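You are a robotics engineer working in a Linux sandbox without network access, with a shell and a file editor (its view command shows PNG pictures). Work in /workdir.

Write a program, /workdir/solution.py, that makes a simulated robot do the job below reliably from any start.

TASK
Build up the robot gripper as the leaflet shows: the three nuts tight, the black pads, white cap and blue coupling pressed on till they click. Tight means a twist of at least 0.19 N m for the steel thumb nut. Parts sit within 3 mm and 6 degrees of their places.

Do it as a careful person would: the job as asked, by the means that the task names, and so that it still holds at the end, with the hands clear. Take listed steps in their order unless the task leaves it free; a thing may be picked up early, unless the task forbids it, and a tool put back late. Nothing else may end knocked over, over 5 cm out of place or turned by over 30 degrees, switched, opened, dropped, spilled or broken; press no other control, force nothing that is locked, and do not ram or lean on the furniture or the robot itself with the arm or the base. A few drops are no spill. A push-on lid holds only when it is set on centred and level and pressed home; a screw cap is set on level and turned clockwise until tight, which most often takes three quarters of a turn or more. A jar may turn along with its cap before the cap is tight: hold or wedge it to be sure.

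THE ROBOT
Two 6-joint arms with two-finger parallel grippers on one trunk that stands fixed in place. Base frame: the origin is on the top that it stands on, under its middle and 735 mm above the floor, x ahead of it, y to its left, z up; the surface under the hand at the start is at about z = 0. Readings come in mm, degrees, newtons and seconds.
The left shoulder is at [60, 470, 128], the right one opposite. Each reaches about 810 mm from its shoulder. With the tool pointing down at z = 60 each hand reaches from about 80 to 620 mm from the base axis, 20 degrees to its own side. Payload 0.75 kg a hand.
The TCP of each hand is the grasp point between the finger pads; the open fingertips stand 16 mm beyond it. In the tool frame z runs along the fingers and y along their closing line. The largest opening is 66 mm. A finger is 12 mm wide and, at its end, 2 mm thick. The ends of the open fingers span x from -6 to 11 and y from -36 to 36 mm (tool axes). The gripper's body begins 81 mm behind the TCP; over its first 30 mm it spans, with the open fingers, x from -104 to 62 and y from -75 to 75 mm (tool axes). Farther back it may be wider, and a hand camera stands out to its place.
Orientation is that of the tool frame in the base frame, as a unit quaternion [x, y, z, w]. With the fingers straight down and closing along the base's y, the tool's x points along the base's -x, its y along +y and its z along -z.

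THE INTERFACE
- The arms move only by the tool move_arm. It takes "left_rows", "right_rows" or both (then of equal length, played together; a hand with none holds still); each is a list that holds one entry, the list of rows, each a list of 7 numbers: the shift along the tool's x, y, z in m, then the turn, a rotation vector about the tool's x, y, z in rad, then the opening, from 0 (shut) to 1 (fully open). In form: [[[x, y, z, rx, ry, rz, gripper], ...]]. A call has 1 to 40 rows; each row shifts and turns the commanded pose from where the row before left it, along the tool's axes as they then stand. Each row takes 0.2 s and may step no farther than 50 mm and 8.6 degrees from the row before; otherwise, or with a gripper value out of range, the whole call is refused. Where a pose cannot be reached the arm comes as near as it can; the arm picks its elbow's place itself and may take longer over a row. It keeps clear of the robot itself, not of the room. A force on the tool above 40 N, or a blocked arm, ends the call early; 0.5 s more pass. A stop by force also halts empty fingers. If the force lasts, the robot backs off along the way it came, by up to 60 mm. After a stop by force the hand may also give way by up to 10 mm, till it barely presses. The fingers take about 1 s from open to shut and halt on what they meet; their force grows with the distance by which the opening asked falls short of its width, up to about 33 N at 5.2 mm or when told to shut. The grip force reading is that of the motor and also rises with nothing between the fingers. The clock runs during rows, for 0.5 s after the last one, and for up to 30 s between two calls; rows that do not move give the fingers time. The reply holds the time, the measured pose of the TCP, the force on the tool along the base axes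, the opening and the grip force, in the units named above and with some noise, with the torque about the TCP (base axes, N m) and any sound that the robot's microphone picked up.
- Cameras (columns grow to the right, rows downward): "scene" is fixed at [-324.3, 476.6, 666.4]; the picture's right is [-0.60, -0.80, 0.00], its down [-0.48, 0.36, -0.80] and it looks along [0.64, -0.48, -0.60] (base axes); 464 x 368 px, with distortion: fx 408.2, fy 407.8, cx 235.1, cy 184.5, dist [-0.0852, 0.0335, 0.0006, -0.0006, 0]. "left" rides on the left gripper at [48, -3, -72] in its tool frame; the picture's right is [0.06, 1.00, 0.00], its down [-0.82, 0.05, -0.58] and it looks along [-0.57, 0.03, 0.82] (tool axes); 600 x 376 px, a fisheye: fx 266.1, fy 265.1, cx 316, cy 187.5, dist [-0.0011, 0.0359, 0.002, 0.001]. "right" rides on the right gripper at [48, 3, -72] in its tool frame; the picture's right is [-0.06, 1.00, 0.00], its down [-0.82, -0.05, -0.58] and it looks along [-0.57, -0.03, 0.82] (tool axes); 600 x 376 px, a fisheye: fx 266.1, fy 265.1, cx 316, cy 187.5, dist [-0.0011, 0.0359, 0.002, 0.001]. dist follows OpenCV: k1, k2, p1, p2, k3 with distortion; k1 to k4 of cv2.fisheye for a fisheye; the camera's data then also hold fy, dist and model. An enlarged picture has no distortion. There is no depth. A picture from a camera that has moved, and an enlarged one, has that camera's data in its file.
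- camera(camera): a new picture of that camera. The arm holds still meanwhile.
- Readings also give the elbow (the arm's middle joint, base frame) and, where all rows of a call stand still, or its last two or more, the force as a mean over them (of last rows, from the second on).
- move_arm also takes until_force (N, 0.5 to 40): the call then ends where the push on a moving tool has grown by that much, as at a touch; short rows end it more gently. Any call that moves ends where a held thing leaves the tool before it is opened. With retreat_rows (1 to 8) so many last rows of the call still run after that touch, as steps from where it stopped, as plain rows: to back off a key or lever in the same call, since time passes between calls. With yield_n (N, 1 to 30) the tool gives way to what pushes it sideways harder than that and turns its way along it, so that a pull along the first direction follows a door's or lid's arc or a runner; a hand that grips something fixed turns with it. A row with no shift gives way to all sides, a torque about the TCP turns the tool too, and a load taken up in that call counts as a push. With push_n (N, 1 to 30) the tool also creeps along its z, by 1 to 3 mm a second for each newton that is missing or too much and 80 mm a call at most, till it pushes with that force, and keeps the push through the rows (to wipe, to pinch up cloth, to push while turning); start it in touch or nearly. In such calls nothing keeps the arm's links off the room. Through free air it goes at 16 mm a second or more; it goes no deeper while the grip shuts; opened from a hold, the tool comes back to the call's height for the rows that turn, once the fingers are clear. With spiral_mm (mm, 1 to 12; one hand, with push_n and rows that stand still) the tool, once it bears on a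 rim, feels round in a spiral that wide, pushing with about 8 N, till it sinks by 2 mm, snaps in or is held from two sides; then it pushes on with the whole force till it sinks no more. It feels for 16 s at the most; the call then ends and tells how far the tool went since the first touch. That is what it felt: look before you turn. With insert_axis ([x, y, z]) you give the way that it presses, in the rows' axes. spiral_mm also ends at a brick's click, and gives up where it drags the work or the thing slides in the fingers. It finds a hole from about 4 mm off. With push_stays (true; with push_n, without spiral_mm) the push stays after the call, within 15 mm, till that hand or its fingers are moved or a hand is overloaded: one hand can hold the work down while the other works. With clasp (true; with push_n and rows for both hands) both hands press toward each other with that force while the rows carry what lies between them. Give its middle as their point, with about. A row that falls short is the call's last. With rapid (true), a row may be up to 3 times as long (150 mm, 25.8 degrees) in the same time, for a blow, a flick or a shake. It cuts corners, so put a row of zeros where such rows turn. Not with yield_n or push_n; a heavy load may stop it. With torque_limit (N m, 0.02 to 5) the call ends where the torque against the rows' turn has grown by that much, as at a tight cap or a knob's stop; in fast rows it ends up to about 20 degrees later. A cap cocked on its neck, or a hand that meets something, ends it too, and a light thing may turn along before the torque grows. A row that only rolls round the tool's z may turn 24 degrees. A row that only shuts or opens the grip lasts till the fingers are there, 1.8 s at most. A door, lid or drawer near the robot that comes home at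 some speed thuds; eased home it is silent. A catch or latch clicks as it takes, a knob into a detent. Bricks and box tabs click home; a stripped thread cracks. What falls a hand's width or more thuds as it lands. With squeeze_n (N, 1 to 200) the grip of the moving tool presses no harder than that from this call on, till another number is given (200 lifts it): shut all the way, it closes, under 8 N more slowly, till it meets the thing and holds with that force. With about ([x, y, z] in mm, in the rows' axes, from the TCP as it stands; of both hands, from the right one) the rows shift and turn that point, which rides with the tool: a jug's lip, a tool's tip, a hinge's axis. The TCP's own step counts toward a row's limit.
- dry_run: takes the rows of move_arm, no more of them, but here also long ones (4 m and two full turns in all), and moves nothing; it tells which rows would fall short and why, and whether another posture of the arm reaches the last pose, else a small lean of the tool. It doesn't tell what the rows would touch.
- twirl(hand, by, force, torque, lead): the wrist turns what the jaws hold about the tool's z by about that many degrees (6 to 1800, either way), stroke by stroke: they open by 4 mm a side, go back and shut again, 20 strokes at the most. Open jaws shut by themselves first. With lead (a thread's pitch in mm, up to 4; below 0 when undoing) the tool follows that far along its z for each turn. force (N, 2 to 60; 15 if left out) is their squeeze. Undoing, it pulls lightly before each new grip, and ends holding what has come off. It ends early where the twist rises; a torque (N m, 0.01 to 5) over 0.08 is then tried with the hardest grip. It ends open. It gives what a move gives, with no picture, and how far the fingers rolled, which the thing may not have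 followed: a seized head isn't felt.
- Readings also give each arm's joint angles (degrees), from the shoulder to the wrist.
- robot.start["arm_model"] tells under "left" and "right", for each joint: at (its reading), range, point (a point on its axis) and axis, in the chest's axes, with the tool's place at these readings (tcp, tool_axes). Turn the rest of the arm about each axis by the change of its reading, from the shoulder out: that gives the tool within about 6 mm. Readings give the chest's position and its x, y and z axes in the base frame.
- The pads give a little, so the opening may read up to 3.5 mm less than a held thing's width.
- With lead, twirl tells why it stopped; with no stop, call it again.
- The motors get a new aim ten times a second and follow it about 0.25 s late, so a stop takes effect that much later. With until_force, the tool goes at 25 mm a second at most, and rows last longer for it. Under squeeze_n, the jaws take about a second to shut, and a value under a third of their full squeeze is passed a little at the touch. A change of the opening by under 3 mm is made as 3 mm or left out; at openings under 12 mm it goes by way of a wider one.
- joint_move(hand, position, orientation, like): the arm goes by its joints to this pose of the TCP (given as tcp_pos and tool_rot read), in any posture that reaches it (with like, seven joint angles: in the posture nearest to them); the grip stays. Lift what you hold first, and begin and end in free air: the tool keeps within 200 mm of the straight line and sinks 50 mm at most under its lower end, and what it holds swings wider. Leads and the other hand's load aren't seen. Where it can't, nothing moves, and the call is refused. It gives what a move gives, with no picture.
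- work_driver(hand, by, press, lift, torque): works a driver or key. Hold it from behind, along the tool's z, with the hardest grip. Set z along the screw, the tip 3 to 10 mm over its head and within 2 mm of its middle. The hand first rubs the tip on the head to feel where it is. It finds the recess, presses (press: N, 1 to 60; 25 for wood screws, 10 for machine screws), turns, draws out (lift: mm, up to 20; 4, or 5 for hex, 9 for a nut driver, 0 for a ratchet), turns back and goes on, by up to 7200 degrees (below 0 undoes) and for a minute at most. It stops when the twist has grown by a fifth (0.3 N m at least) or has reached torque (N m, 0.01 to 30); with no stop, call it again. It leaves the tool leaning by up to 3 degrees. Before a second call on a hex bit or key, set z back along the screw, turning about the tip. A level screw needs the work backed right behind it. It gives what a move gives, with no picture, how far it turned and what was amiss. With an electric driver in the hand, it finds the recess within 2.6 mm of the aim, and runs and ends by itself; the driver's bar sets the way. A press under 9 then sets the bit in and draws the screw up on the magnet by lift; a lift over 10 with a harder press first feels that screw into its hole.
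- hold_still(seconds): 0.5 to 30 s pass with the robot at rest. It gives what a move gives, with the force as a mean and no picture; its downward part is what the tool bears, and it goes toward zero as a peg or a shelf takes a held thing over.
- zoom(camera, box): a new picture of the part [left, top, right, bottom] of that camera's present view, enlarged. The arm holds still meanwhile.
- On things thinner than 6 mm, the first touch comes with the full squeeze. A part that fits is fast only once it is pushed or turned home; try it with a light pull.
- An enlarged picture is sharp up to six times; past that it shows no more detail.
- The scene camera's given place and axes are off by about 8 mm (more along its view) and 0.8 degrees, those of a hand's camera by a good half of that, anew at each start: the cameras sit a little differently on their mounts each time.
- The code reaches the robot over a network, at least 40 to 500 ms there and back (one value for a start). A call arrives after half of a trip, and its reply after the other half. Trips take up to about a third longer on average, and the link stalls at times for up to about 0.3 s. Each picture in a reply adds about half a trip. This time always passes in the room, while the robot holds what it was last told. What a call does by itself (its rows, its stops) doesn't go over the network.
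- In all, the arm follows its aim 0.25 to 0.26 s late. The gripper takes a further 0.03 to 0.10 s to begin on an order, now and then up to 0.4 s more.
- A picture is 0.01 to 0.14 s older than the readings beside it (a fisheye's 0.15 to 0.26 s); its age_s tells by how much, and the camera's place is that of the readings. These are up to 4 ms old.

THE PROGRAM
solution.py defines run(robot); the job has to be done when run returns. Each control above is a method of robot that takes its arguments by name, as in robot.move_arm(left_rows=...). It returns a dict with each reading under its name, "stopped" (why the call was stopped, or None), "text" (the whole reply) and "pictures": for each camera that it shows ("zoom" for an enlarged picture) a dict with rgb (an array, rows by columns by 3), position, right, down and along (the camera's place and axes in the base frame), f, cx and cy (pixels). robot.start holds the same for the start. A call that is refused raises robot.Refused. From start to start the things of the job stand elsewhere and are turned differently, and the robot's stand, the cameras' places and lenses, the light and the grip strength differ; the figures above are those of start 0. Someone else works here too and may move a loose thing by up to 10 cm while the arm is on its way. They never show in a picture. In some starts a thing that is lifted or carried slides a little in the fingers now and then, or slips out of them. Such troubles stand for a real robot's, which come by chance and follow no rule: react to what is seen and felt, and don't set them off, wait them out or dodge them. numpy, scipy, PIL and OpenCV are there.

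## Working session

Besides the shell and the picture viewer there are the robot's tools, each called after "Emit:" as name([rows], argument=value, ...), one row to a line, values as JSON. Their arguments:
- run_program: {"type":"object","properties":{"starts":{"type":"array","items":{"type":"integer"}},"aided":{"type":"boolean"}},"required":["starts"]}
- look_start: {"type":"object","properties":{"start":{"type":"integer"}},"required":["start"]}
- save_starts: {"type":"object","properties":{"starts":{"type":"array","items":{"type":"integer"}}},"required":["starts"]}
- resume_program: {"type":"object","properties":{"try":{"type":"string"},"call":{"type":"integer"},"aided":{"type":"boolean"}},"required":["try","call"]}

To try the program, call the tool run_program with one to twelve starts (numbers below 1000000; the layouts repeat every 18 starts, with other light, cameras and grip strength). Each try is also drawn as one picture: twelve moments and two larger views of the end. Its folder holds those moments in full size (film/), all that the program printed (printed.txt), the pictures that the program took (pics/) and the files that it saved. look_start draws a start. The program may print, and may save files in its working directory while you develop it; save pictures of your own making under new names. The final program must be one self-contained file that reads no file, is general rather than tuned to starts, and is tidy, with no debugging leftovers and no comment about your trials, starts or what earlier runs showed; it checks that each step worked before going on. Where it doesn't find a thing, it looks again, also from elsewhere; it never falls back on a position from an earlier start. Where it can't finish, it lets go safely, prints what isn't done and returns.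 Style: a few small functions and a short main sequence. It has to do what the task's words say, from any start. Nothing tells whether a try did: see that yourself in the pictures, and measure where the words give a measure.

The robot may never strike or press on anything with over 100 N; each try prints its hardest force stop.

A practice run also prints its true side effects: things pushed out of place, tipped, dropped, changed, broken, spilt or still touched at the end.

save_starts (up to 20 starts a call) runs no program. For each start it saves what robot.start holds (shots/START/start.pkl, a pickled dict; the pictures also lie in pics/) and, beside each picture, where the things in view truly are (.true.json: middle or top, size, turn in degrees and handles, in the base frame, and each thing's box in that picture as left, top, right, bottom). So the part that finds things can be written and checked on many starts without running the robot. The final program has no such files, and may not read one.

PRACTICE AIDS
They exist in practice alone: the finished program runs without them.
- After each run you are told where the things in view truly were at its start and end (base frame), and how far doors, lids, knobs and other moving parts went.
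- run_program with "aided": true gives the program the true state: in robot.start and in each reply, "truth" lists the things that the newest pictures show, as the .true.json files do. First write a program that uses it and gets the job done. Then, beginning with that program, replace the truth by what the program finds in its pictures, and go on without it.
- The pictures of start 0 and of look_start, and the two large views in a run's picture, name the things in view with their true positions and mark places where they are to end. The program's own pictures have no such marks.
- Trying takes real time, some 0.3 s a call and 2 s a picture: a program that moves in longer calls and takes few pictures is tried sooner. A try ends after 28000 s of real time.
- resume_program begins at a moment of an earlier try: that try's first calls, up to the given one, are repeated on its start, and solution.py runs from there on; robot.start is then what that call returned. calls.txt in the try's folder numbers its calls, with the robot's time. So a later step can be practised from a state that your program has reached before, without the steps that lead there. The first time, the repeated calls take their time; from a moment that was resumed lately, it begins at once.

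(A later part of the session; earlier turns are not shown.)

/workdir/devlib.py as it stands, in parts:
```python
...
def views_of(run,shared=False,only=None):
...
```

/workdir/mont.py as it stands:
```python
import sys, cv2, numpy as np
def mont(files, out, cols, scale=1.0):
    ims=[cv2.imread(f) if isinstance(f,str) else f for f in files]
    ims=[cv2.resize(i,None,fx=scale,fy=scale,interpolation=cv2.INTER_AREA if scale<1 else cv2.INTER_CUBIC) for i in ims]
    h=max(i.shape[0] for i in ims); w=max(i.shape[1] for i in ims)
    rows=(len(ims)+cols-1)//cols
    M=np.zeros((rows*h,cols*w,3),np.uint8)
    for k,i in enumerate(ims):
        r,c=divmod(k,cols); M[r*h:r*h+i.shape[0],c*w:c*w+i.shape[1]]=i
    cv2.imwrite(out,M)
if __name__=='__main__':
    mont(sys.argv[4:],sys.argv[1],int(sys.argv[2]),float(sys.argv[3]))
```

```bash
cd /workdir; cat src/j_plan.py src/k_handle.py
```

```text
# ---------------------------------------------------------------- choosing arms and grasps

Stand = collections.namedtuple("Stand", "cost part opening")  # the part's pose, and how wide the fingers open there
Plan = collections.namedtuple("Plan", "cost arm grasp take put")
Job = collections.namedtuple("Job", "cost arm thing seat goals")  # with no seat, the goals are poses on the table
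HOVER = 10.0  # how far over its entry a held part is first looked at
DETOUR = 70.0  # the cost of putting a part down and taking it again


def middle_of(thing):
    return (thing.pose @ thing.kind.middle if thing.kind else thing.pose)[:3, 3]


def seat_pose(scene, seat):
    """Where a part belongs, going by the part that it sits on as that was seen."""
    hosts = {DOWEL: JAW, FINGER: JAW, NUT: JAW, PAD: FINGER}
    host = next((s for s in SEATS if s.kind is hosts.get(seat.kind) and s.slot == seat.slot), None)
    return scene.body.pose @ (scene.built[host.name] @ inv(host.pose) @ seat.pose if host else seat.pose)


def strain(arm, tools, lift):
    """Per tool pose: what its tilt and the arm's posture cost, there and that much higher."""
    tilt = np.degrees(np.arccos(np.clip(-tools[:, 2, 2], -1, 1)))
    roll = np.degrees(np.arcsin(np.minimum(np.abs(tools[:, 2, 1]), 1)))
    cost = np.where((tilt < 64) & (roll < 32), 0.5 * tilt + np.maximum(tilt - 35, 0) + 1.5 * roll, np.inf)
    able = np.isfinite(cost)
    for q in (inverse(arm.side, shift(z=height) @ tools[able]) for height in (0, lift)):
        spare = arm.spare(q)
        awkward = 0.06 * np.abs(q[:, 3]) + 0.01 * np.abs(q[:, 5]) + np.maximum(10 - spare, 0) + np.maximum(48 - q[:, 2], 0)
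        cost[able] += np.where(spare > 0, awkward, np.inf)
    return cost


def best_stand(scene, arm, grasp, parts, lift, budget, but):
    """The cheapest of these poses of a part at which an arm can open that grasp, or None."""
    tools = parts @ grasp.tool
    costs, best = strain(arm, tools, lift), None
    for tool in scene.setbacks:
        costs += 40 * (np.linalg.norm((tools - tool)[:, :3] * [50, 50, 50, 1], axis=(1, 2)) < 35)
    for k in np.argsort(costs):
        if costs[k] >= budget:
            break
        room, opening = -np.inf, None
        for gap in (6, 4, 2.5, 1.8):
            width = min(grasp.width + 2 * gap, FULL)
            found = min(scene.room_for(tools[k], width, but, floor=20), (width - grasp.width) / 2 - 1)
            if found > room:
                room, opening = found, width
            if room > gap - 3 or room < -6:
                break
        cost = costs[k] + 12 * max(3.5 - room, 0) + 60 * max(0.8 - room, 0)
        if room > -0.5 and cost < budget:
            budget, best = cost, Stand(cost, parts[k], opening)
    return best


def plan(scene, thing, seat, goals, arms, starts=None, budget=420.0):
    """The cheapest way to take a part (where it is, or at one of the starts) to one of the goals in one grasp, or None."""
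    kind, best, lift = thing.kind, None, seat.entry - seat.rest + HOVER if seat else 25
    starts, but = (thing.pose @ kind.alike, ()) if starts is None else (starts, [thing])
    grasps = [g for g in kind.grasps if not (seat and kind is NUT) or g.tool[2, 2] < -0.999]
    bounds = [(g.cost + strain(arm, starts @ g.tool, 25).min(), arm, g) for arm in arms for g in grasps]
    bounds = [(cost, strain(arm, goals @ g.tool, lift).min(), arm, g) for cost, arm, g in bounds if cost < budget]
    for first, second, arm, grasp in sorted(bounds, key=lambda b: b[0] + b[1]):
        if first + second >= budget - 1:
            break
        take = best_stand(scene, arm, grasp, starts, 25, budget - grasp.cost - second, but)
        put = take and best_stand(scene, arm, grasp, goals, lift, budget - grasp.cost - take.cost, [thing])
        if put:
            budget = grasp.cost + take.cost + put.cost
            best = Plan(budget, arm, grasp, take, put)
    return best


def goals_at(scene, seat):
    return seat_pose(scene, seat) @ shift(z=seat.rest) @ seat.kind.turns


def free_spots(scene, arm, but=()):
    """A few spots of the table, well within an arm's reach, with the most room round them."""
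    spots = np.array(list(itertools.product(range(90, 450, 20), range(-360, 361, 20), [8])), float)
    spots = spots[np.abs(np.linalg.norm((spots - shoulder(arm.side))[:, :2], axis=1) - 380) < 160]
    room, chosen = scene.gaps(spots, but, 90) - 0.03 * np.abs(spots[:, 1]), []
    while len(chosen) < 7 and (room.max() > 35 or not chosen):
        chosen.append(spots[room.argmax()])
        room[np.linalg.norm(spots - chosen[-1], axis=1) < 75] = -np.inf
    return [shift(x, y) for x, y, _ in chosen]


def detours(scene, thing, seat, budget):
    """Jobs that put a part down where it is easiest to take to its seat, or at least in the clear."""
    kind = thing.kind
    for arm, rest in itertools.product(scene.arms, kind.rests[:2]):
        if np.linalg.norm((middle_of(thing) - shoulder(arm.side))[:2]) > 720:
            continue
        poses = np.array([spot @ rz(yaw) @ rest for spot in free_spots(scene, arm, [thing]) for yaw in range(0, 360, 20)])
        second = plan(scene, thing, seat, goals_at(scene, seat), scene.arms, poses, budget - DETOUR)
        options = second and [(second.take.part @ kind.alike, second.cost + DETOUR), (poses, second.cost + 2 * DETOUR)]
        for goals, extra in options or [(poses, 6 * DETOUR)]:
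            first = plan(scene, thing, None, goals, [arm], budget=budget - extra)
            if first:
                budget = first.cost + extra
                yield Job(budget, arm, thing, None, goals)


def choose(scene, seats):
    """The cheapest next job toward filling one of these seats, or None; parts near the body come first."""
    things = sorted((t for t in scene.things if t.kind is seats[0].kind), key=lambda t: distance(t.pose, scene.body.pose))
    best = Job(700.0, None, None, None, None)
    for thing, seat in itertools.product(things[:len(seats)], seats):
        way = plan(scene, thing, seat, goals_at(scene, seat), scene.arms, budget=min(best.cost, 420))
        if way:
            best = Job(way.cost, way.arm, thing, seat, goals_at(scene, seat))
    for thing in things[:len(seats)]:
        if best.cost > DETOUR + 25:
            best = min([best, *detours(scene, thing, best.seat or seats[0], best.cost)], key=lambda job: job.cost)
    return best if best.arm else None


# ---------------------------------------------------------------- taking a part and laying it down

def sight_part(scene, job):
    """Look at a job's part from close by; gives it as it is seen now."""
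    spot = middle_of(job.thing)
    look_over(scene, job.arm, spot, (170, 210, 260), 80)
    near = [t for t in scene.things if t.kind is job.thing.kind and np.linalg.norm(middle_of(t) - spot) < 25]
    if not near:
        raise Mishap("the part is not where it was")
    return min(near, key=lambda t: np.linalg.norm(middle_of(t) - spot))


def hover_over(scene, thing, way):
    """Bring the open fingers to just over a part and look at it once more; gives its pose and the way back from it."""
    arm, kind, part = way.arm, thing.kind, way.take.part
    tool = part @ way.grasp.tool
    up = scene.way_up(tool, way.take.opening)
    clear = (min(apply(part, kind.shape.corners[0])[:, 2].max() - (tool @ PINCH)[2, 3], 14) + 7) / up[2]
    arm.opening = way.take.opening
    scene.go(arm, inverse(arm.side, shift(*(clear + 26) * up) @ tool))
    arm.reach(shift(*(clear + 3) * up) @ tool, 3, tries=2, up=up)
    view = arm.look(middle_of(thing), kind.size + 15)
    view.screens += [(t.shape, t.pose) for t in scene.things if t is not thing]
    tilt = 3 if apply(part, kind.points)[:, 2].min() > 8 else 0.4
    near, far = (fit([view], kind.shape, part, sigma, level_frame(kind, part))
                 for sigma in ([2, 2, 1.2, tilt, tilt, 3], [4, 4, 2.5, 1.5 * tilt, 1.5 * tilt, 7]))
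    part, score, _ = far if far[1] > near[1] + 0.08 else near
    say('    closer', round(score, 2), six_of(inv(tool) @ part @ way.grasp.tool), 'z', round(apply(part, kind.points)[:, 2].min(), 1), 'up', up)  # DEV
    if score < 0.4:
        scene.things.remove(thing)
        raise Mishap("the part does not show under the fingers")
    return part, clear * up


def lift_out(scene, arm):
    """Lift what is held, first drawing it away from a neighbour that is close or overhangs it."""
    def room(aside):
        tools = {z: shift(*aside, z) @ arm.pose for z in (2, 10, 18, 26, 42, 58, 74)}
        rooms = [min(scene.gaps(apply(tool, arm.load)).min(), scene.room_for(tool, arm.width)) - z / 15
                 for z, tool in tools.items()]
        return min(*rooms, 2) - 0.03 * np.hypot(*aside)

    aside = max((far * rz(angle)[:2, 0] for far in (0, 6, 12) for angle in range(0, 360, 45 if far else 360)), key=room)
    if aside.any():
        arm.line(shift(*aside, 2) @ arm.aim, 4)
    arm.line(shift(z=26) @ arm.aim, 8)


def pick(scene, thing, way):
    """Close the fingers on a part and lift it."""
    arm, grasp = way.arm, way.grasp
    part, back = hover_over(scene, thing, way)
    tool = part @ grasp.tool
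    arm.reach(shift(*back) @ tool, 0.8, up=unit(back))
    arm.line(tool, 4)
    for _ in range(3):
        high = (arm.pose @ PINCH - tool @ PINCH)[2, 3]
        if high > 1.2:
            arm.line(shift(z=-min(high, 2.5)) @ arm.aim, 4)
    off = (inv(arm.pose) @ tool @ PINCH - PINCH)[:3, 3]
    if np.linalg.norm(off) > 5:
        raise Mishap("the fingers have not got round the part")
    arm.grip(0, squeeze_n=thing.kind.squeeze)
    say('    shut', arm.width, 'of', grasp.width, arm.reply[arm.side + '_grasp_force'], 'off', off)  # DEV
    if not -4.5 < arm.width - grasp.width < 2:
        arm.grip(way.take.opening + 2)
        raise Mishap("the fingers have not closed on the part")
    scene.things.remove(thing)
    arm.kind, arm.held = thing.kind, shift(off[0], 0, off[2]) @ inv(grasp.tool)
    lift_out(scene, arm)
    sight_held(scene, arm)


def sight_held(scene, arm, margin=0.14):
    """Bring the pose of the part between the fingers up to date; it has slid if that matches better by the margin."""
    view = arm.look((arm.pose @ arm.held @ arm.kind.middle)[:3, 3], max(arm.kind.size + 6, 28))
    view.screens.append((scene.body.shape, scene.body.pose))
    still, slid = (fit([view], arm.kind.shape, view.tool @ arm.held, sigma, view.tool @ PINCH)
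                   for sigma in ([0.6, 0.3, 0.6, 0.7, 1.5, 0.7], [4, 0.5, 4, 1.5, 10, 1.5]))
    say('    held', [(six_of(inv(PINCH) @ inv(view.tool) @ t[0] @ inv(arm.held) @ PINCH), round(t[1], 2)) for t in (still, slid)])  # DEV
    pose, score, _ = slid if slid[1] > still[1] + margin else still
    if score < 0.35:
        raise Mishap("the part does not show between the fingers")
    arm.held = inv(view.tool) @ pose


def let_go(scene, arm, opening):
    """Open the fingers and lift them clear."""
    arm.kind = None
    arm.grip(opening)
    arm.rise(30, scene.way_up(arm.pose, opening))


def lay_down(scene, arm, stand):
    """Put the held part on the table."""
    scene.go(arm, inverse(arm.side, shift(z=26) @ stand.part @ inv(arm.held)))
    sight_held(scene, arm)
    arm.reach(shift(z=7) @ stand.part @ inv(arm.held), 2, arm.held, 3)
    arm.line(shift(z=-1.5 - (arm.pose @ arm.held - stand.part)[2, 3]) @ arm.aim, 2.5)
    scene.things.append(Thing(arm.kind.shape, stand.part, arm.kind, True))
    let_go(scene, arm, stand.opening)


def put_aside(scene, arm):
    """Put the held part on the table, wherever and however that is handiest."""
    kind, grasp = arm.kind, Grasp(inv(arm.held), arm.width + 1.5, 0)
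    poses = np.array([spot @ rz(yaw) @ rest @ same for spot in free_spots(scene, arm) for yaw in range(0, 360, 45)
                      for rest in kind.rests for same in kind.alike[::2]])
    stand = best_stand(scene, arm, grasp, poses, 25, 1000, ())
    lay_down(scene, arm, stand or Stand(0, poses[strain(arm, poses @ grasp.tool, 25).argmin()], FULL))


# ---------------------------------------------------------------- setting a part in its seat

def sight_body(scene, view):
    """Bring the body's pose up to date with a view."""
    body = scene.body
    level = shift(*body.pose[:2, 3], TOP) @ rz(yaw_of(body.pose))
    for size in (1, 4):
        pose, score, _ = fit([view], body.shape, level, np.array([1.5, 1.5, 1, 0.4, 0.4, 0.7]) * size)
        say('    body', six_of(inv(level) @ pose), round(score, 2))  # DEV
        if score > 0.5:
            body.pose = pose
            return


def tool_for(scene, arm, seat, turned, lift):
    """The tool pose that holds the part that far over its seat, turned like a given pose."""
    goal = max(seat_pose(scene, seat) @ seat.kind.turns, key=lambda p: (p[:3, :3] * turned[:3, :3]).sum())
    if seat.kind.period < 120:
        goal = goal @ rz(yaw_of(inv(goal) @ turned))
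    return goal @ shift(z=lift) @ inv(arm.held)


def height_over(scene, arm, seat):
    return (inv(seat_pose(scene, seat)) @ arm.pose @ arm.held)[2, 3]


def offer(scene, arm, seat, turned, margin):
    """Bring the held part to just over its pin or hole, by sight."""
    for attempt in range(5):
        if attempt < 2:
            sight_held(scene, arm, margin)
        view = arm.look(((arm.pose @ arm.held @ seat.kind.middle)[:3, 3] + seat_pose(scene, seat)[:3, 3]) / 2, 70)
        view.screens.append((seat.kind.shape, view.tool @ arm.held))
        sight_body(scene, view)
        off = six_of(inv(tool_for(scene, arm, seat, turned, seat.entry) @ arm.held) @ arm.pose @ arm.held)
        say('    off', off)  # DEV
        if attempt and np.hypot(*off[:2]) < 0.55 + 0.15 * attempt and np.linalg.norm(off[3:]) < 1.5:
            return
        low = tool_for(scene, arm, seat, turned, seat.rest)
        if arm.spare(inverse(arm.side, low)) < -2 or scene.room_for(low, arm.width, floor=20) < -3:
            raise Mishap("the part sits badly in the fingers")
        arm.reach(tool_for(scene, arm, seat, turned, seat.entry + 3.5), 0.5, arm.held)


def lower(scene, arm, seat):
    """Lower the held part straight into its seat; tells whether it has got there."""
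    start, top = arm.aim, height_over(scene, arm, seat)
    for height in np.r_[np.arange(seat.entry - 3, seat.rest + 1, -4.0), seat.rest - 1.5, seat.rest - 3.5]:
        arm.line(shift(z=height - top) @ start, 2.5)
        reached = height_over(scene, arm, seat)
        say('    lower', round(height, 1), six_of(inv(seat_pose(scene, seat)) @ arm.pose @ arm.held)[:5], arm.reply[arm.side + '_force'], arm.home)  # DEV
        if reached > height + 5 or reached < seat.rest + 0.5:
            break
    return reached < seat.rest + 2.8


def insert(scene, arm, seat, turned):
    """Put the held part on its pin or in its hole."""
    above = tool_for(scene, arm, seat, turned, seat.entry + HOVER)
    scene.go(arm, raised(arm.side, inverse(arm.side, above), 26))
    arm.reach(above, 3, arm.held, 1)
    arm.home = False
    for margin in (0.14, 0.08, 0.03, 0.03, 0.03):
        offer(scene, arm, seat, turned, margin)
        if lower(scene, arm, seat) or seat.kind in PRESSED and arm.push(
                lambda: arm.home or height_over(scene, arm, seat) < seat.rest + 3, 11):
            return
        say('    BLOCKED')  # DEV
        arm.line(tool_for(scene, arm, seat, turned, seat.entry + HOVER), 6)
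    raise Mishap("the part does not go into its seat")


def built_parts(scene, but=None):
    """The shapes and poses of the bare body and of what is built in."""
    return [(BODY, scene.body.pose)] + [(seat.kind.shape, scene.body.pose @ scene.built[seat.name])
                                        for seat in SEATS if seat.name in scene.built and seat is not but]


def inspect(scene, arm, seat, heights):
    """Look for a part at these heights over its seat; gives the view, how well that shows it, and how high it stands."""
    kind = seat.kind
    view = arm.look((seat_pose(scene, seat) @ shift(z=heights[0]) @ kind.middle)[:3, 3], 60)
    view.screens.append((kind.shape, seat_pose(scene, seat) @ shift(z=heights[0])))
    sight_body(scene, view)
    view.screens, place = view.screens[:1] + built_parts(scene, seat), seat_pose(scene, seat)
    pose, score, _ = max((fit([view], kind.shape, place @ shift(z=height), [0.6, 0.6, 3, 1, 1, 2]) for height in heights),
                         key=lambda t: t[1])
    fill = colour_share(view, kind, pose)
    say('    inspect', six_of(inv(place) @ pose), round(score, 2), round(fill, 2), round(angle_between(view.pose[:3, 3] - place[:3, 3], [0, 0, 1])))  # DEV
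    return view, score * min(1.0, fill / 0.6), (inv(place) @ pose)[2, 3]


def examine(scene, arm, seat):
    """Look at a seat, from elsewhere too if need be; gives the view and how high the part stands there, or None."""
    spot = (seat_pose(scene, seat) @ seat.kind.middle)[:3, 3]
    for lean in (0, 25, -25, 38):
        way = lean and vantage(scene, arm, spot, 150, (lean, 0.7 * lean))
        if way:
            scene.go(arm, way[1])
        view, score, height = inspect(scene, arm, seat, (0, 6, 12)[:2 + bool(lean)])
        if arm.home or score > 0.63 and angle_between(view.pose[:3, 3] - spot, [0, 0, 1]) > 12:
            return view, height
    return view, None


def record(scene, seat, view):
    """Note a part as built in, and where a view shows it and the parts under it."""
    scene.built[seat.name] = inv(scene.body.pose) @ seat_pose(scene, seat)
    for other in SEATS:
        if other.slot == seat.slot and other.name in scene.built:
            view.screens = view.screens[:1] + built_parts(scene, other)
            pose, score, _ = fit([view], other.kind.shape, scene.body.pose @ scene.built[other.name], [0.7, 0.7, 0.1, 0.1, 0.1, 2])
            pose = inv(scene.body.pose) @ pose
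            say('    record', other.name, six_of(inv(other.pose) @ pose), round(score, 2))  # DEV
            if score > 0.55:
                scene.built[other.name] = shift(*pose[:2, 3], other.pose[2, 3]) @ rz(yaw_of(pose))
    assemble(scene)


def assemble(scene):
    scene.body.shape = body_shape()
    for shape, pose in built_parts(scene)[1:]:
        scene.body.shape.join(shape, inv(scene.body.pose) @ pose)
```

```bash
cd /workdir; cat src/l_fasten.py src/m_main.py; cat log.py x9.py build.py ev.sh dr.sh lr.sh
```

```text
# ---------------------------------------------------------------- screwing down and pressing home

STROKE = 156.0  # how far the wrist rolls to either side
TIGHT = 0.25  # the twist (N m) that has to show in the reading, which holds some 0.04 of the wrist's own friction
ROUND_NUT = 46.0  # how wide the fingers open round a nut


def regrip_nut(scene, arm, seat, angle, squeeze):
    """Let go of a nut on its stud, look at it and take it again with the wrist at that angle; gives its height."""
    arm.grip(ROUND_NUT)
    arm.roll(SIGN[arm.side] * angle)
    _, score, height = inspect(scene, arm, seat, [3])
    if score < 0.45:
        raise Mishap("the nut does not show on its stud")
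    place = seat_pose(scene, seat)
    tool = shift(*place[:2, 3], place[2, 3] + 6.5 + 0.6 * max(height, 0) + TIP_Z) @ rz(yaw_of(arm.aim @ DOWN)) @ DOWN
    off = (arm.pose - tool)[:3, 3]
    say('    regrip', off)  # DEV
    if np.hypot(*off[:2]) > 1.3 or abs(off[2]) > 2:
        arm.reach(tool, 0.8, np.eye(4), 4)
    arm.grip(0, squeeze_n=squeeze)
    return height


def twist_tight(arm):
    """Turn the held nut on, bit by bit, till it takes the twist or the fingers slip; gives the greatest steady twist."""
    twists, most = [0.0, 0.0], 0.0
    while len(twists) < 20 and most < TIGHT + 0.04:
        arm.roll(arm.aimed[5] + 1.5 * SIGN[arm.side], dwell=3)
        twists.append(arm.reply[arm.side + "_moment"][2])
        most = max(most, np.mean(twists[-3:]))
    say('    twist', np.array(twists), round(arm.aimed[5] - arm.joints[5], 1), arm.width)  # DEV
    arm.roll(arm.joints[5] - 0.5 * SIGN[arm.side])
    return most


def screw_down(scene, arm, seat):
    """Screw down the nut that stands on its stud, between the fingers or under them."""
    for _ in range(18):
        arm.line(shift(z=-1) @ arm.aim)
        seated = arm.roll(SIGN[arm.side] * STROKE, torque_limit=0.12)
        arm.line(shift(z=1) @ arm.aim)
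        height = regrip_nut(scene, arm, seat, 40 * seated - STROKE, 200 if seated else 20)
        if seated and height < 2.5 and twist_tight(arm) >= TIGHT:
            arm.home = True
            return
    raise Mishap("the nut does not get tight")


def screw_again(scene, arm, seat):
    """Come back to a nut that stands on its stud, and screw it down."""
    q = inverse(arm.side, shift(*seat_pose(scene, seat)[:3, 3]) @ shift(z=60) @ DOWN)
    arm.opening = ROUND_NUT
    scene.go(arm, np.r_[q[:5], SIGN[arm.side] * STROKE])
    screw_down(scene, arm, seat)
    let_go(scene, arm, ROUND_NUT)


def click_in(arm):
    """Push down till the part has clicked, or as hard as may be."""
    arm.push(lambda: arm.home, 28)
    arm.ease()


def press_on_top(scene, arm, seat):
    """Press a part that stands in its seat with the shut fingertips."""
    tip, top = shift(TIP_X, 0, TIP_Z), seat.kind.middle @ seat.kind.middle
    spot = (seat_pose(scene, seat) @ top)[:3, 3]
    tools = np.array([shift(*spot) @ rz(yaw) @ DOWN @ inv(tip) for yaw in range(0, 360, 15)])
    tool = tools[(strain(arm, tools, 25) - [3 * min(scene.room_for(tool, 0), 8) for tool in tools]).argmin()]
    scene.go(arm, inverse(arm.side, shift(z=45) @ tool))
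    arm.grip(0)
    sight_body(scene, arm.look(spot, 70))
    arm.reach(shift(*(seat_pose(scene, seat) @ top)[:3, 3] - spot + [0, 0, seat.entry + 3]) @ tool, 0.7, tip)
    click_in(arm)
    arm.rise(30, upward(arm.aim))
    arm.grip(40)


# ---------------------------------------------------------------- the job

def get_bearings(scene):
    """Find the body, calibrate the arms on it and find the parts; tells whether that has worked."""
    views = survey(scene)
    for arm in scene.arms:
        learn_wood(arm, views)
    if not (find_body(scene, views) or find_body(scene, survey(scene, 60))) or not (calibrate(scene) or calibrate(scene)):
        return False
    for view in views:
        view.place()
    mark_boards(scene, views)
    mark_leaflets(scene, views)
    for view in views:
        take_in(scene, view)
    say([sum(th.kind is k for th in scene.things) for k in KINDS])  # DEV
    return True


def seek(scene, kind, offset):
    """Look afresh and closely at the things that are in doubt, then at the whole table and at what stands on it."""
    doubtful = [t for t in scene.things if t.loose and t.kind in (None, kind)]
    scene.things = [t for t in scene.things if t.kind is not kind]
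    for thing in sorted(doubtful, key=lambda t: distance(t.pose, scene.body.pose)):
        arm = min(scene.arms, key=lambda arm: np.linalg.norm(shoulder(arm.side) - middle_of(thing)))
        seen = look_over(scene, arm, middle_of(thing), (170, 210, 260), 80)
        if any(t.kind is kind for t in seen) and choose(scene, open_seats(scene, kind)):
            return
    for view in survey(scene, offset):
        take_in(scene, view)
    look_for_stray(scene, kind, np.zeros(3), np.inf)


def build_in(scene, arm, seat, stand):
    """Set the held part in its seat, screw it down or press it home, and let go."""
    insert(scene, arm, seat, stand.part)
    checkpoint(scene, f'{len(scene.built)}i', seat=seat.name, stand=tuple(stand))  # DEV
    arm.kind, scene.filled = None, seat
    if seat.kind is NUT:
        screw_down(scene, arm, seat)
    if seat.kind in PRESSED:
        click_in(arm)
    let_go(scene, arm, stand.opening)


def secure(scene, arm, seat):
    """Look at the part left in a seat: note it as built in, bring it home, or count it among the loose ones again."""
    view, height = examine(scene, arm, seat)
    if height is not None and not arm.home and seat.kind in (NUT, *PRESSED):
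        (screw_again if seat.kind is NUT else press_on_top)(scene, arm, seat)
        return
    scene.filled = None
    if height is None:
        raise Mishap("the part does not show in its seat")
    if arm.home or height < 4:
        record(scene, seat, view)
        checkpoint(scene, len(scene.built))  # DEV
    else:
        scene.things.append(Thing(seat.kind.shape, seat_pose(scene, seat) @ shift(z=height), seat.kind, True))


def carry_out(scene, job):
    thing = sight_part(scene, job)
    way = plan(scene, thing, job.seat, job.goals, [job.arm])
    say('    seen', round(thing.score, 2), middle_of(thing), describe(way))  # DEV
    if way:
        pick(scene, thing, way)
        checkpoint(scene, f'{len(scene.built)}h', seat=job.seat and job.seat.name, stand=tuple(way.put))  # DEV
        if job.seat:
            build_in(scene, job.arm, job.seat, way.put)
        else:
            lay_down(scene, job.arm, way.put)


def recover(scene, kind, spot):
    """Get the busy hand empty and clear, and look round the spot where its part was last."""
    arm = scene.busy
    if arm.kind and arm.width < 3:
        arm.kind, arm.home, spot = None, False, (arm.pose @ arm.held)[:3, 3] * [1, 1, 0]
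        under = [seat for seat in open_seats(scene, kind) if np.hypot(*(seat_pose(scene, seat)[:3, 3] - spot)[:2]) < 8]
        scene.filled = under[0] if under else None
    if arm.kind:
        arm.rise(30, upward(arm.aim))
        put_aside(scene, arm)
    else:
        let_go(scene, arm, arm.opening or arm.width + 12)
    if not scene.filled:
        arm.opening = FULL
        look_over(scene, arm, spot, (300, 340), 170)
        look_for_stray(scene, kind, spot, 170)


def do_step(scene, kind):
    """Build in all parts of a kind; tells whether that has worked."""
    spot, scene.setbacks = None, []
    for attempt in range(28):
        seats = open_seats(scene, kind)
        if not seats:
            return True
        if len(scene.built) >= UNTIL: return False  # DEV
        try:
            if spot is not None:
                recover(scene, kind, spot)
            job, spot = None if scene.filled else choose(scene, seats), None
            if scene.filled:
                secure(scene, scene.busy, scene.filled)
            elif job:
                say('==', kind.name, job.seat and job.seat.name, job.arm.side, round(job.cost), middle_of(job.thing))  # DEV
                spot = middle_of(job.thing)
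                carry_out(scene, job)
                spot = None
                if not job.seat: checkpoint(scene, f'{len(scene.built)}s')  # DEV
            else:
                seek(scene, kind, 50 * np.sin(2.0 * attempt))
        except Mishap as mishap:
            say('MISHAP', mishap)  # DEV
            scene.setbacks.append(scene.busy.pose)
            spot = scene.busy.pose[:3, 3] * [1, 1, 0] if spot is None else spot
    return False


def run(robot):
    robot = Spy(robot)  # DEV
    scene = Scene([Arm(robot, side) for side in SIGN])
    if resumed(scene): all(do_step(scene, kind) for kind in KINDS)  # DEV
    with contextlib.suppress(Mishap):
        if STATE: raise Mishap  # DEV
        if get_bearings(scene):
            checkpoint(scene, 0)  # DEV
            all(do_step(scene, kind) for kind in KINDS)
    for arm in scene.arms:
        with contextlib.suppress(Mishap):
            if arm.kind:
                put_aside(scene, arm)
            scene.travel(arm, PARKED)
    missing = [seat.name for seat in SEATS if seat.name not in scene.built]
    print("Not done: " + ", ".join(missing) if missing else "The gripper is built up.")


# ---- development only
import pickle as _pk, time as _time
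np.set_printoptions(precision=2, suppress=True, linewidth=220)
_LOG=open('log.txt','w',buffering=1); _SHOTS=[]; _N=[0]; _TRUTH=[None]
def say(*a): print(f'[{_N[0]}]',*a,file=_LOG)
class Spy:
    def __init__(s,r): s._r=r; s.count=0; s.start=r.start; s.Refused=r.Refused
    def __getattr__(s,n):
        f=getattr(s._r,n)
        def g(**k):
            _N[0]+=1; s.count+=1
            if s.count>LIMIT: raise SystemExit('call limit')
            r=f(**k)
            if r.get('truth'): _TRUTH[0]=r['truth']
            if r.get('stopped'): say('STOP',n,r['stopped'],r.get('t'))
            for l in r.get('text','').splitlines():
                if not l.startswith(('t:','left_','right_','chest','stopped','stops so far')) and 'joints allow' not in l and n not in('zoom','camera'): say('TEXT',l)
            return r
        return g
_init=View.__init__
def _spy_init(self,picture,arm):
    _init(self,picture,arm); self.n=_N[0]
    _SHOTS.append(dict({k:v for k,v in picture.items() if k!='rgb'},n=_N[0],side=arm.side,width=arm.width,errors=arm.errors.copy(),wood=getattr(arm,'wood',None)))
    _pk.dump(_SHOTS,open('shots.pkl','wb'))
View.__init__=_spy_init
def describe(p): return p and f"{p.arm.side} cost {p.cost:.0f} g{p.grasp.cost:.0f} w{p.grasp.width} take {p.take.cost:.0f} tilt {angle_between((p.take.part@p.grasp.tool)[:3,2],[0,0,-1]):.0f} open {p.take.opening-p.grasp.width:.0f} put {p.put.cost:.0f} tilt {angle_between((p.put.part@p.grasp.tool)[:3,2],[0,0,-1]):.0f} open {p.put.opening-p.grasp.width:.0f}"
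def checkpoint(scene,tag,**more):
    st=dict(call=_N[0],busy=scene.busy and scene.busy.side,built=scene.built,body=scene.body.pose,more=more,
      arms={a.side:dict(errors=a.errors,slack=a.slack,lead=a.lead,edge=a.edge,command=a.command,opening=a.opening,aimed=a.aimed,wood=a.wood,home=a.home,adrift=a.adrift,held=a.held,kind=a.kind and KINDS.index(a.kind),lens=dict({k:a.lens[k] for k in('f','cx','cy')},shape=a.lens['rgb'].shape)) for a in scene.arms},
      things=[(t.kind and KINDS.index(t.kind),None if t.kind else t.shape.corners,len(t.shape.points),t.pose,t.loose,t.score) for t in scene.things if t is not scene.body])
    _pk.dump(st,open(f'ck_{tag}.pkl','wb')); say('CHECKPOINT',tag,'t',scene.arms[0].reply['t'],scene.arms[1].reply['t'],'cpu',round(_time.process_time()),"mem",_mem(),_time.strftime("%H:%M:%S"))
def restore(scene,st):
    _N[0]=st['call']; scene.body=Thing(body_shape(),st['body']); scene.things=[scene.body]
    for a in scene.arms:
        d=dict(st['arms'][a.side]); d['lens']=dict(d['lens'],rgb=np.zeros(d['lens']['shape'],np.uint8)); a.__dict__.update(d); a.kind=None if d['kind'] is None else KINDS[d['kind']]
        if a.side==st['busy']: scene.busy=a
    for kind,corners,n,pose,loose,score in st['things']:
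        k=None if kind is None else KINDS[kind]; sh=k.shape if k else cork_shape() if n else Shape()
        if not k and not n: [sh.hull(c) for c in corners]
        scene.things.append(Thing(sh,pose,k,loose)); scene.things[-1].score=score
    scene.built=st['built']; assemble(scene)
    return st['more']
UNTIL=99; LIMIT=2500
def resumed(scene):
    if not STATE: return False
    more=restore(scene,STATE)
    if more: go_on(scene,more)
    return True
def go_on(scene,more):
    arm=scene.busy; stand=Stand(*more['stand']); seat=next((s for s in SEATS if s.name==more['seat']),None)
    if not seat: return lay_down(scene,arm,stand)
    global insert
    old=insert
    if height_over(scene,arm,seat)<seat.entry and distance(arm.pose@arm.held,seat_pose(scene,seat))<30: insert=lambda *a:0
    try: build_in(scene,arm,seat,stand)
    finally: insert=old
# drop parts over the body on purpose, to try the recovery
_insert=insert; _dropped=set(); _rng=None
def insert(scene,arm,seat,turned):
    global _rng
    if _rng is None: _rng=np.random.default_rng(int(abs(scene.arms[0].errors[0])*1e6)); _FROM[0]=_rng.choice([0,0,3,6,6,9,9,12,13,14,15,16]); say('FROM',_FROM)
    if seat.name not in _dropped:
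        _dropped.add(seat.name)
        if len(scene.built)>=_FROM[0] and _rng.random()<DROP:
            a=_rng.uniform(0,6.3); r=_rng.choice([0,10,25,40]); h=_rng.uniform(4,20) if r==0 else _rng.uniform(10,36)
            T=shift(r*np.cos(a),r*np.sin(a))@tool_for(scene,arm,seat,turned,seat.entry+h)
            while min(scene.gaps(apply(T,arm.load)).min(),scene.room_for(T,arm.width+16))<6: T=shift(z=5)@T
            scene.go(arm,inverse(arm.side,T)); w=arm.width
            arm.grip(w+10); arm.follow([arm.aimed]*3); arm.width=0; arm.opening=w+10
            say('DROPPED',seat.name,r,round(h),(arm.pose@arm.held)[:3,3])
            raise Mishap('dropped on purpose')
    return _insert(scene,arm,seat,turned)
_seek=seek; _seeks=[0,0]
def seek(scene,kind,offset):
    if _seeks[1]!=len(scene.built): _seeks[:]=0,len(scene.built)
    _seeks[0]+=1; say('SEEK',kind.name)
    if _seeks[0]>1: raise SystemExit('lost')
    _seek(scene,kind,offset)
_look_on=look_on
def look_on(scene,host,kind):
    checkpoint(scene,f'on{_N[0]}'); say('LOOK_ON',kind.name,host is scene.body); _look_on(scene,host,kind)
    say('TRUTH',_TRUTH[0] and [(t['centre'],t['yaw'],t['tilt']) for t in _TRUTH[0] if 'centre' in t and t['centre'][2]>30 and t['name'][-3:] in kind.name])
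DROP=0.7; _FROM=[0]
import sys,glob,base64,pickle
# usage: build.py [dev tail files] [checkpoint.pkl]
parts=sorted(glob.glob('/workdir/src/*.py'))
s=''.join(open(p).read() for p in parts).rstrip()+'\n'
if len(sys.argv)==1: s=''.join(l for l in s.splitlines(True) if '# DEV' not in l)
else: s+='\nSTATE=None\n'
for t in sys.argv[1:]:
    if t.endswith('.pkl'):
        s+='\nimport base64\nSTATE=_pk.loads(base64.b64decode(%r))\n'%base64.b64encode(open(t,'rb').read()); print('resume at call',pickle.load(open(t,'rb'))['call'])
    elif '=' in t: s+='\n'+t+'\n'
    else: s+='\n\n'+open(t).read()
open('/workdir/solution.py','w').write(s)
#!/bin/bash
# events of a run
grep -E 'BLOCKED|MISHAP|STOP|==|twist|TEXT' runs/$1/log.txt | grep -vE 'stops so far|torque grew' | awk -F'[][]' -v n=${2:-0} '$2>=n' | sed 's/; the commanded.*//; s/  */ /g; s/ hand out of reach, approached as far as the arm can//; s/(the readings are from after the stop)//;s/stopped in row//' | cut -c1-${3:-125}
#!/bin/bash
grep -E 'DROPPED|MISHAP|STOP|stray|TRUTH|SEEK|==|BLOCKED' runs/$1/log.txt | grep -vE 'on purpose|torque grew' | awk -v n=${2:-0} -F'[][]' '/DROPPED/{f=1} f && $2>=n' | sed 's/np.float64//g; s/array//g; s/[()]//g; s/  */ /g; s/\.0,/,/g; s/; the commanded.*//' | sed "s#\(stray[^]]*][^]]*]\).*#\1#" | cut -c1-${3:-150}
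#!/bin/bash
# lr.sh run from to [exclude] [width]
awk -F'[][]' -v a=$2 -v b=$3 '$2>=a && $2<=b' runs/$1/log.txt | grep -vE "stops so far|${4:-patch|CHECK|record| reach | body }" | sed 's/array//g; s/np.float64//g; s/  */ /g; s/; the commanded.*//' | cut -c1-${5:-160}
```

```bash
cd /workdir; cat devlib.py t34.py t39.py det.sh sh.py ed.py; ls runs | tail -30
```

```text
import pickle, sys, time, json, glob, os, re
for _f in sorted(glob.glob('/workdir/src/*.py')): exec(compile(open(_f).read(),_f,'exec'))
np.set_printoptions(precision=2, suppress=True, linewidth=200)
from mont import mont
_old=open('/workdir/devlib_old.py').read()
exec(_old[_old.index('def campose'):_old.index('def fingers')]); exec(_old[_old.index('def calib_shape'):_old.index('def cal_of')])
say=print
class FakeArm:
    mount=Arm.mount
    def __init__(s,side,errors=None,width=66): s.side=side; s.errors=np.zeros(12) if errors is None else errors; s.width=width
def rundir(run):
    return glob.glob(f'/workdir/runs/{run}')[0]
def views_of(run,shared=False,only=None):
    d=rundir(run); S=pickle.load(open(d+'/shots.pkl','rb')); files={int(os.path.basename(f).split('_')[0]):f for f in glob.glob(d+'/pics/*zoom.png')}
    order=sorted(files); arms={s:FakeArm(s) for s in SIGN}; out=[]
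    if len(order)>len(S): order=order[len(order)-len(S):]
    for s,k in zip(S,order):
        if only is not None and s['n'] not in only: continue
        s['rgb']=cv2.imread(files[k])[:,:,::-1].copy()
        a=arms[s['side']] if shared else FakeArm(s['side'],s['errors']); a.wood=s.get('wood'); a.width=s['width']
        v=View(s,a); v.n=s['n']; out.append(v)
    return (out,arms) if shared else out
def truth(start):
    d={}
    for c in('scene','left','right'):
        t=json.load(open(f'/workdir/shots/{start%18}/pics/000_{c}.true.json')); t=t['things'] if 'things' in t else t
        for x in t: d[(x['name'],tuple(x['centre']))]=x
    return list(d.values())
from devlib import *
exec(open('log.py').read().split('def restore')[1].join(['def restore','']).split('UNTIL=99')[0])
_N=[0]
def load(run,tag):
    st=pickle.load(open(rundir(run)+f'/ck_{tag}.pkl','rb'))
    arms=[Arm.__new__(Arm) for s in SIGN]
    for a,s in zip(arms,SIGN): a.side=s; a.width=66
    scene=Scene(arms); more=restore(scene,st)
    for a in arms: a.read=a.aimed-a.errors[:6]
    return scene
if __name__=='__main__':
    scene=load('028_start16',8)
    def show(): print([(t.kind and t.kind.name,middle_of(t).round(),round(t.score,2),t.pose[2,2].round(1)) for t in scene.things if t.loose and np.hypot(*(middle_of(t)[:2]-[200,-110]))<90])
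    show()
    scene.things=[t for t in scene.things if t.kind is not FINGER]
    say=lambda *a:0
    import builtins
    for v in views_of('028_start16',only={333,369,373,375,377}):
        take_in(scene,v); print(v.n); show()
    seats=[s for s in SEATS if s.kind is FINGER and s.name not in scene.built]
    print(choose(scene,seats))
from t34 import *
scene=load('028_start1',1)
vs=views_of('028_start1',only={128,155})
for v in vs:
    seen=fit([v],scene.body.shape,scene.body.pose,[3,3,2,.6,.6,1])[0]; v.pose=scene.body.pose@inv(seen)@v.pose
t=time.time(); s=stray_on(scene.body,vs,JAW); print(time.time()-t)
export OMP_NUM_THREADS=1 OPENBLAS_NUM_THREADS=1; (o=a python3 t19.py 013_start11 013_start13 013_start16 013_start2 > v/a.txt 2>&1 &  o=b python3 t19.py 013_start4 013_start7 013_start8 012_start0 012_start5 > v/b.txt 2>&1; wait); cat v/a.txt v/b.txt
from devlib import *
run=sys.argv[1]; a=sys.argv[2:]
only=set()
for x in a:
    if '-' in x: p,q=map(int,x.split('-')); only|=set(range(p,q+1))
    else: only.add(int(x))
vs=views_of(run,only=only); print([v.n for v in vs])
ims=[cv2.putText(np.ascontiguousarray(np.uint8(255*(v.rgb[:,:,::-1]/255.)**0.75)),str(v.n),(10,40),0,1.3,(0,255,255),2) for v in vs]
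mont(ims,'v/a.png',min(4,len(ims)),0.6 if len(ims)>2 else 0.9)
import re
def _p(f):
    f=f if f.endswith('.py') else f+'.py'
    return '/workdir/'+(f if '/' in f or f in('log.py',) else 'src/'+f)
def sub(f,a,b,n=1):
    f=_p(f); s=open(f).read(); assert a in s,(f,a); open(f,'w').write(s.replace(a,b,n))
def fun(f,name,new):
    """replace a top-level def or a method"""
    f=_p(f); s=open(f).read(); m=re.search(r'^def '+name+r'\(.*?(?=^\S|\Z)',s,re.S|re.M)
    if m: s=s[:m.start()]+(new.strip('\n')+'\n\n\n' if new else '')+s[m.end():]
    else:
        m=re.search(r'^    def '+name+r'\(.*?\n(?=\n+ {0,4}\S|\n*\Z)',s,re.S|re.M); assert m,name
        s=s[:m.start()]+(new.strip('\n')+'\n' if new else '')+s[m.end()+(not new):]
    open(f,'w').write(s)
026_start11
026_start13
026_start2
026_start3
027_start0
028_start0
028_start1
028_start11
028_start13
028_start16
028_start2
028_start4
028_start5
028_start6
028_start7
028_start8
028_start9
029_start2
030_start18
030_start19
030_start20
030_start21
030_start23
030_start26
030_start28
030_start30
030_start32
030_start33
030_start34
030_start35
```

```bash
cd /workdir; ./dr.sh 030_start19 690 | head -40; echo; ./dr.sh 030_start34 730 | head -50; echo; ./dr.sh 030_start26 940 | head -20
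```

```text
[704] DROPPED spring 40 24 [311.92 4.47 124.45]
[708] == spring spring left 15 [414.56 29.65 12.1 ]
[723] MISHAP the fingers have not closed on the part
[727] == spring spring left 15 [414.56 29.65 12.1 ]
[732] MISHAP the part does not show under the fingers
[736] == spring spring left 15 [414.54 36.1 12.69]
[747] MISHAP the fingers have not closed on the part
[751] == spring spring left 16 [423.48 23.58 12.89]
[756] MISHAP the part does not show under the fingers
[760] == spring spring left 17 [418.48 25.28 12.69]
[765] MISHAP the part does not show under the fingers
[773] stray spring [0.39, [278., -13., 63.], [-1. , 0. , 0.01]
[773] TRUTH []
[773] SEEK spring
[820] stray spring [0.62, [ 306., -154., 14.], [-1. , 0.03, 0. ]
[820] TRUTH []
[820] == spring spring right 137 [ 305.98 -154.26 13.7 ]
[822] MISHAP the part is not where it was
[830] stray spring [0.72, [ 308., -158., 10.], [-0.99, 0.15, -0.04]
[830] TRUTH []
[830] == spring spring right 130 [ 308.02 -157.72 9.9 ]
[832] MISHAP the part is not where it was
[840] stray spring [0.72, [ 307., -157., 10.], [-0.99, 0.14, 0.02]
[840] TRUTH []
[840] == spring spring right 106 [ 307.26 -157.2 10.43]
[842] MISHAP the part is not where it was
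[850] stray spring [0.74, [ 308., -157., 10.], [-0.99, 0.16, 0.02]
[850] TRUTH []
[850] == spring spring right 117 [ 308.14 -157.27 9.62]
[852] MISHAP the part is not where it was
[860] stray spring [0.71, [ 307., -157., 11.], [-1. , -0.04, 0.03]
[860] TRUTH []
[860] == spring spring right 100 [ 307.41 -157.44 10.82]
[862] MISHAP the part is not where it was
[870] stray spring [0.73, [ 309., -156., 8.], [-1. , -0.02, 0.05]
[870] TRUTH []
[870] == spring spring right 127 [ 308.53 -156.39 8.19]
[872] MISHAP the part is not where it was
[880] stray spring [0.72, [ 308., -158., 10.], [-1. , -0.04, 0.04]
[880] TRUTH []

[736] DROPPED spring 25 24 [271.49 -2.5 122.46]
[744] stray spring [0.66, [402., -54., 17.], [-0.99, 0.06, 0.09]
[744] TRUTH [[236, -1, 65.0], 132, 90]
[744] == spring spring right 82 [402.23 -53.78 17.32]
[746] MISHAP the part is not where it was
[754] stray spring [0.66, [398., -52., 27.], [-0.95, -0.08, -0.3 ]
[754] TRUTH [[236, -1, 65.0], 132, 90]
[754] == spring spring right 149 [398.33 -51.88 26.61]
[756] MISHAP the part is not where it was
[764] stray spring [0.7, [401., -53., 23.], [-0.96, 0.08, -0.26]
[764] TRUTH [[236, -1, 65.0], 132, 90]
[764] == spring spring right 136 [400.82 -53.44 22.56]
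[766] MISHAP the part is not where it was
[774] stray spring [0.63, [243., 4., 60.], [-0.11, 0.03, 0.99]
[774] TRUTH [[236, -1, 65.0], 132, 90]
[774] == spring spring right 27 [242.83 3.69 60.18]
[806] BLOCKED
[820] BLOCKED
[840] BLOCKED
[852] BLOCKED
[864] BLOCKED
[865] MISHAP the part does not go into its seat
[871] MISHAP something holds the hand back
[885] stray spring [0.7, [403., -57., 12.], [-0.99, -0.1 , 0.12]
[885] TRUTH []
[885] == spring spring right 88 [403.29 -56.7 12.31]
[887] MISHAP the part is not where it was
[895] stray spring [0.31, [280., -8., 60.], [-1. , 0. , -0.09]
[895] TRUTH []
[895] SEEK spring
[943] == spring spring right 121 [ 90.76 -117.59 6.93]
[980] BLOCKED
[994] BLOCKED
[1012] BLOCKED
[1028] BLOCKED
[1046] BLOCKED
[1047] MISHAP the part does not go into its seat
[1056] SEEK spring

[953] DROPPED spring 0 18 [280.84 -22.19 119.42]
[960] MISHAP the part does not show in its seat
[968] stray spring [0.56, [270., -55., 78.], [ 0.02, -0.05, 1. ]
[968] TRUTH [[277, -47, 88.0], -15, 92]
[968] == spring spring right 22 [270.35 -55.13 77.93]
[986] MISHAP the part sits badly in the fingers
[989] MISHAP the part does not show between the fingers
[992] MISHAP the part does not show between the fingers
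[1001] == spring None right 154 [ 86.2 -125.61 7.29]
[1006] MISHAP the part does not show under the fingers
[1010] SEEK spring
[1056] == spring spring right 7 [ 83. -129.2 12.87]
[1066] MISHAP the fingers have not closed on the part
[1070] == spring spring right 8 [ 84.52 -122.85 12.64]
[1079] MISHAP the fingers have not closed on the part
[1083] == spring spring right 8 [ 84.52 -122.85 12.64]
[1088] MISHAP the part does not show under the fingers
[1092] SEEK spring
```

```bash
cd /workdir; ./dr.sh 030_start30 800 | head -20; echo; ./dr.sh 030_start28 900 | head -20; ./lr.sh 030_start30 815 830 'CHECK|reach'; ./lr.sh 030_start28 922 935 'CHECK|reach'
```

```text
[817] DROPPED white cap 25 30 [269.97 -27.32 132.98]
[821] == white cap white cap right 76 [ 227.09 -154.39 6.84]
[823] MISHAP the part is not where it was
[831] stray white cap [0.47, [ 224., -152., 14.], [-0.92, 0.01, -0.39]
[831] TRUTH []
[831] == white cap None right 211 [ 224.14 -152.24 14.33]
[833] MISHAP the part is not where it was
[841] stray white cap [0.45, [ 227., -152., 12.], [-0.92, -0.02, -0.39]
[841] TRUTH []
[845] stray white cap [0.3, [283., 39., 62.], [-1. , 0. , -0.05]
[845] TRUTH []
[845] SEEK white cap
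[891] == white cap white cap right 32 [ 227.1 -152.71 6.93]
[893] MISHAP the part is not where it was
[901] stray white cap [0.5, [ 224., -149., 3.], [-0.07, -0.13, -0.99]
[901] TRUTH []
[901] SEEK white cap

[929] == white cap white cap left 5 [379.54 239.03 6.95]
[932] SEEK white cap
[817] DROPPED white cap 25 30 [269.97 -27.32 132.98]
[817] MISHAP dropped on purpose
[821] patch 821 [429. 2.] 347 black pad 0.4 None ((0.7), 0.38, 1.0)
[821] patch 821 [ 229. -150.] 170 white cap 0.7 0.95 ((0.78), 1.47, 1.0)
[821] patch 821 [ 443. -114.] 425 spring 0.34 None ((0.81), 0.39, 1.0)
[821] patch 821 [ 478. -127.] 76 spring 0.56 0.35 ((0.46), 1.39, 1.0)
[821] patch 821 [ 396. -179.] 428 black pad 0.75 1.0 ((0.71), 0.35, 1.0)
[821] == white cap white cap right 76 [ 227.09 -154.39 6.84]
[823] patch 823 [ 227. -154.] 283 spring 0.66 0.63 ((0.98), 1.72, 0.96)
[823] MISHAP the part is not where it was
[827] patch 827 [ 227. -154.] 278 spring 0.69 0.66 ((0.97), 1.87, 1.0)
[827] patch 827 [ 390. -185.] 52 spring 0.4 None ((0.28), 0.36, 1.0)
[827] patch 827 [209. 14.] 54 base jaw 0.51 0.27 ((0.34), 1.15, 0.86)
[827] patch 827 [428. -7.] 483 spring 0.35 None ((0.83), 0.39, 0.94)
[827] LOOK_ON white cap False
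[929] patch 902 [50. 15.] 93 spring 0.17 None ((0.23), 0.71, 0.29)
[929] patch 902 [154. 56.] 518 black pad 0.76 1.0 ((0.83), 0.36, 1.0)
[929] patch 906 [365. 428.] 1569 brass dowel 0.38 None ((0.98), 0.71, 0.37)
[929] patch 906 [379. 239.] 416 white cap 0.93 1.0 ((0.98), 1.64, 1.0)
[929] patch 908 [379. 240.] 296 white cap 0.83 1.0 ((0.9), 1.36, 1.0)
[929] patch 910 [365. 432.] 596 brass dowel 0.43 None ((0.97), 0.63, 0.51)
[929] patch 912 [366. 508.] 899 brass dowel 0.38 None ((0.87), 0.58, 0.32)
[929] patch 912 [365. 427.] 724 brass dowel 0.43 None ((0.8), 0.49, 0.3)
[929] patch 915 [ 380. -253.] 1043 black pad 0.8 0.57 ((0.89), 0.44, 0.97)
[929] patch 919 [ 397. -178.] 657 black pad 0.79 1.0 ((0.84), 0.42, 1.0)
[929] patch 919 [ 381. -250.] 526 black pad 0.76 1.0 ((0.81), 0.44, 1.0)
[929] patch 921 [ 381. -250.] 511 black pad 0.78 1.0 ((0.84), 0.42, 1.0)
[929] patch 921 [ 397. -178.] 521 black pad 0.78 1.0 ((0.84), 0.39, 1.0)
[929] patch 925 [155. 56.] 1134 black pad 0.7 1.0 ((0.86), 0.46, 1.0)
[929] patch 927 [ 383. -245.] 372 black pad 0.71 0.74 ((0.82), 0.47, 1.0)
[929] patch 929 [ 398. -175.] 395 black pad 0.7 0.46 ((0.89), 0.38, 0.88)
[929] == white cap white cap left 5 [379.54 239.03 6.95]
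[932] patch 932 [381. 239.] 316 white cap 0.65 1.0 ((1.0), 1.6, 1.0)
[932] seen 0.77 [381.3 239.34 6.84] None
[932] SEEK white cap
```

```bash
cd /workdir; cat > t40.py <<'EOF'
from devlib import *
ims=[]
for run,ns in (('030_start19',[708,710,713,716,727,729]),('030_start30',[821,823,827,893]),('030_start28',[906,932]),('030_start34',[744,943,945]),('030_start26',[968,1056,1058])):
    for v in views_of(run,only=set(ns)|{n+1 for n in ns if 0}):
        ims.append(cv2.putText(np.ascontiguousarray(np.uint8(255*(v.rgb[:,:,::-1]/255.)**0.75)),run[-2:]+'@'+str(v.n),(10,40),0,1.3,(0,255,255),2))
print(len(ims)); mont(ims,'v/a.png',5,0.55)
EOF
python3 t40.py; ./lr.sh 030_start19 706 735 'CHECK|reach| body'
```

```text
17
[708] patch 708 [416. 31.] 585 spring 0.65 1.0 ((0.59), 1.03, 0.95)
[708] patch 708 [ 310. -152.] 863 black pad 0.75 0.93 ((0.86), 0.49, 1.0)
[708] == spring spring left 15 [414.56 29.65 12.1 ]
[710] patch 710 [418. 30.] 295 spring 0.44 None ((0.61), 1.06, 0.66)
[710] seen 0.65 [414.56 29.65 12.1 ] left cost 15 g0 w15 take 4 tilt 8 open 12 put 11 tilt 8 open 8
[713] closer 0.4 [ 4.59 3.38 0.14 -0.03 -0.07 0.01] z -1.4 up [-0. -0. 1.]
[722] shut 0.0 of 15 26.4 off [0.9 1.48 0. ]
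[723] MISHAP the fingers have not closed on the part
[727] patch 727 [416. 36.] 315 thumb nut 0.57 1.0 ((0.51), 0.88, 1.0)
[727] patch 727 [525. 228.] 94 spring 0.72 0.18 ((0.53), 1.51, 0.95)
[727] patch 727 [429. 291.] 1633 yellow star 0.86 0.84 ((0.99), 0.76, 1.0)
[727] == spring spring left 15 [414.56 29.65 12.1 ]
[729] patch 729 [416. 35.] 274 spring 0.44 None ((0.65), 1.15, 0.69)
[729] patch 729 [324. 105.] 69 spring 0.04 None ((0.31), 1.0, 0.59)
[729] seen 0.65 [414.56 29.65 12.1 ] left cost 15 g0 w15 take 5 tilt 8 open 12 put 11 tilt 8 open 8
[732] closer 0.38 [ 5.19 0.71 -0.38 0.03 -0.04 -0. ] z -1.0 up [-0. -0. 1.]
[732] MISHAP the part does not show under the fingers
```

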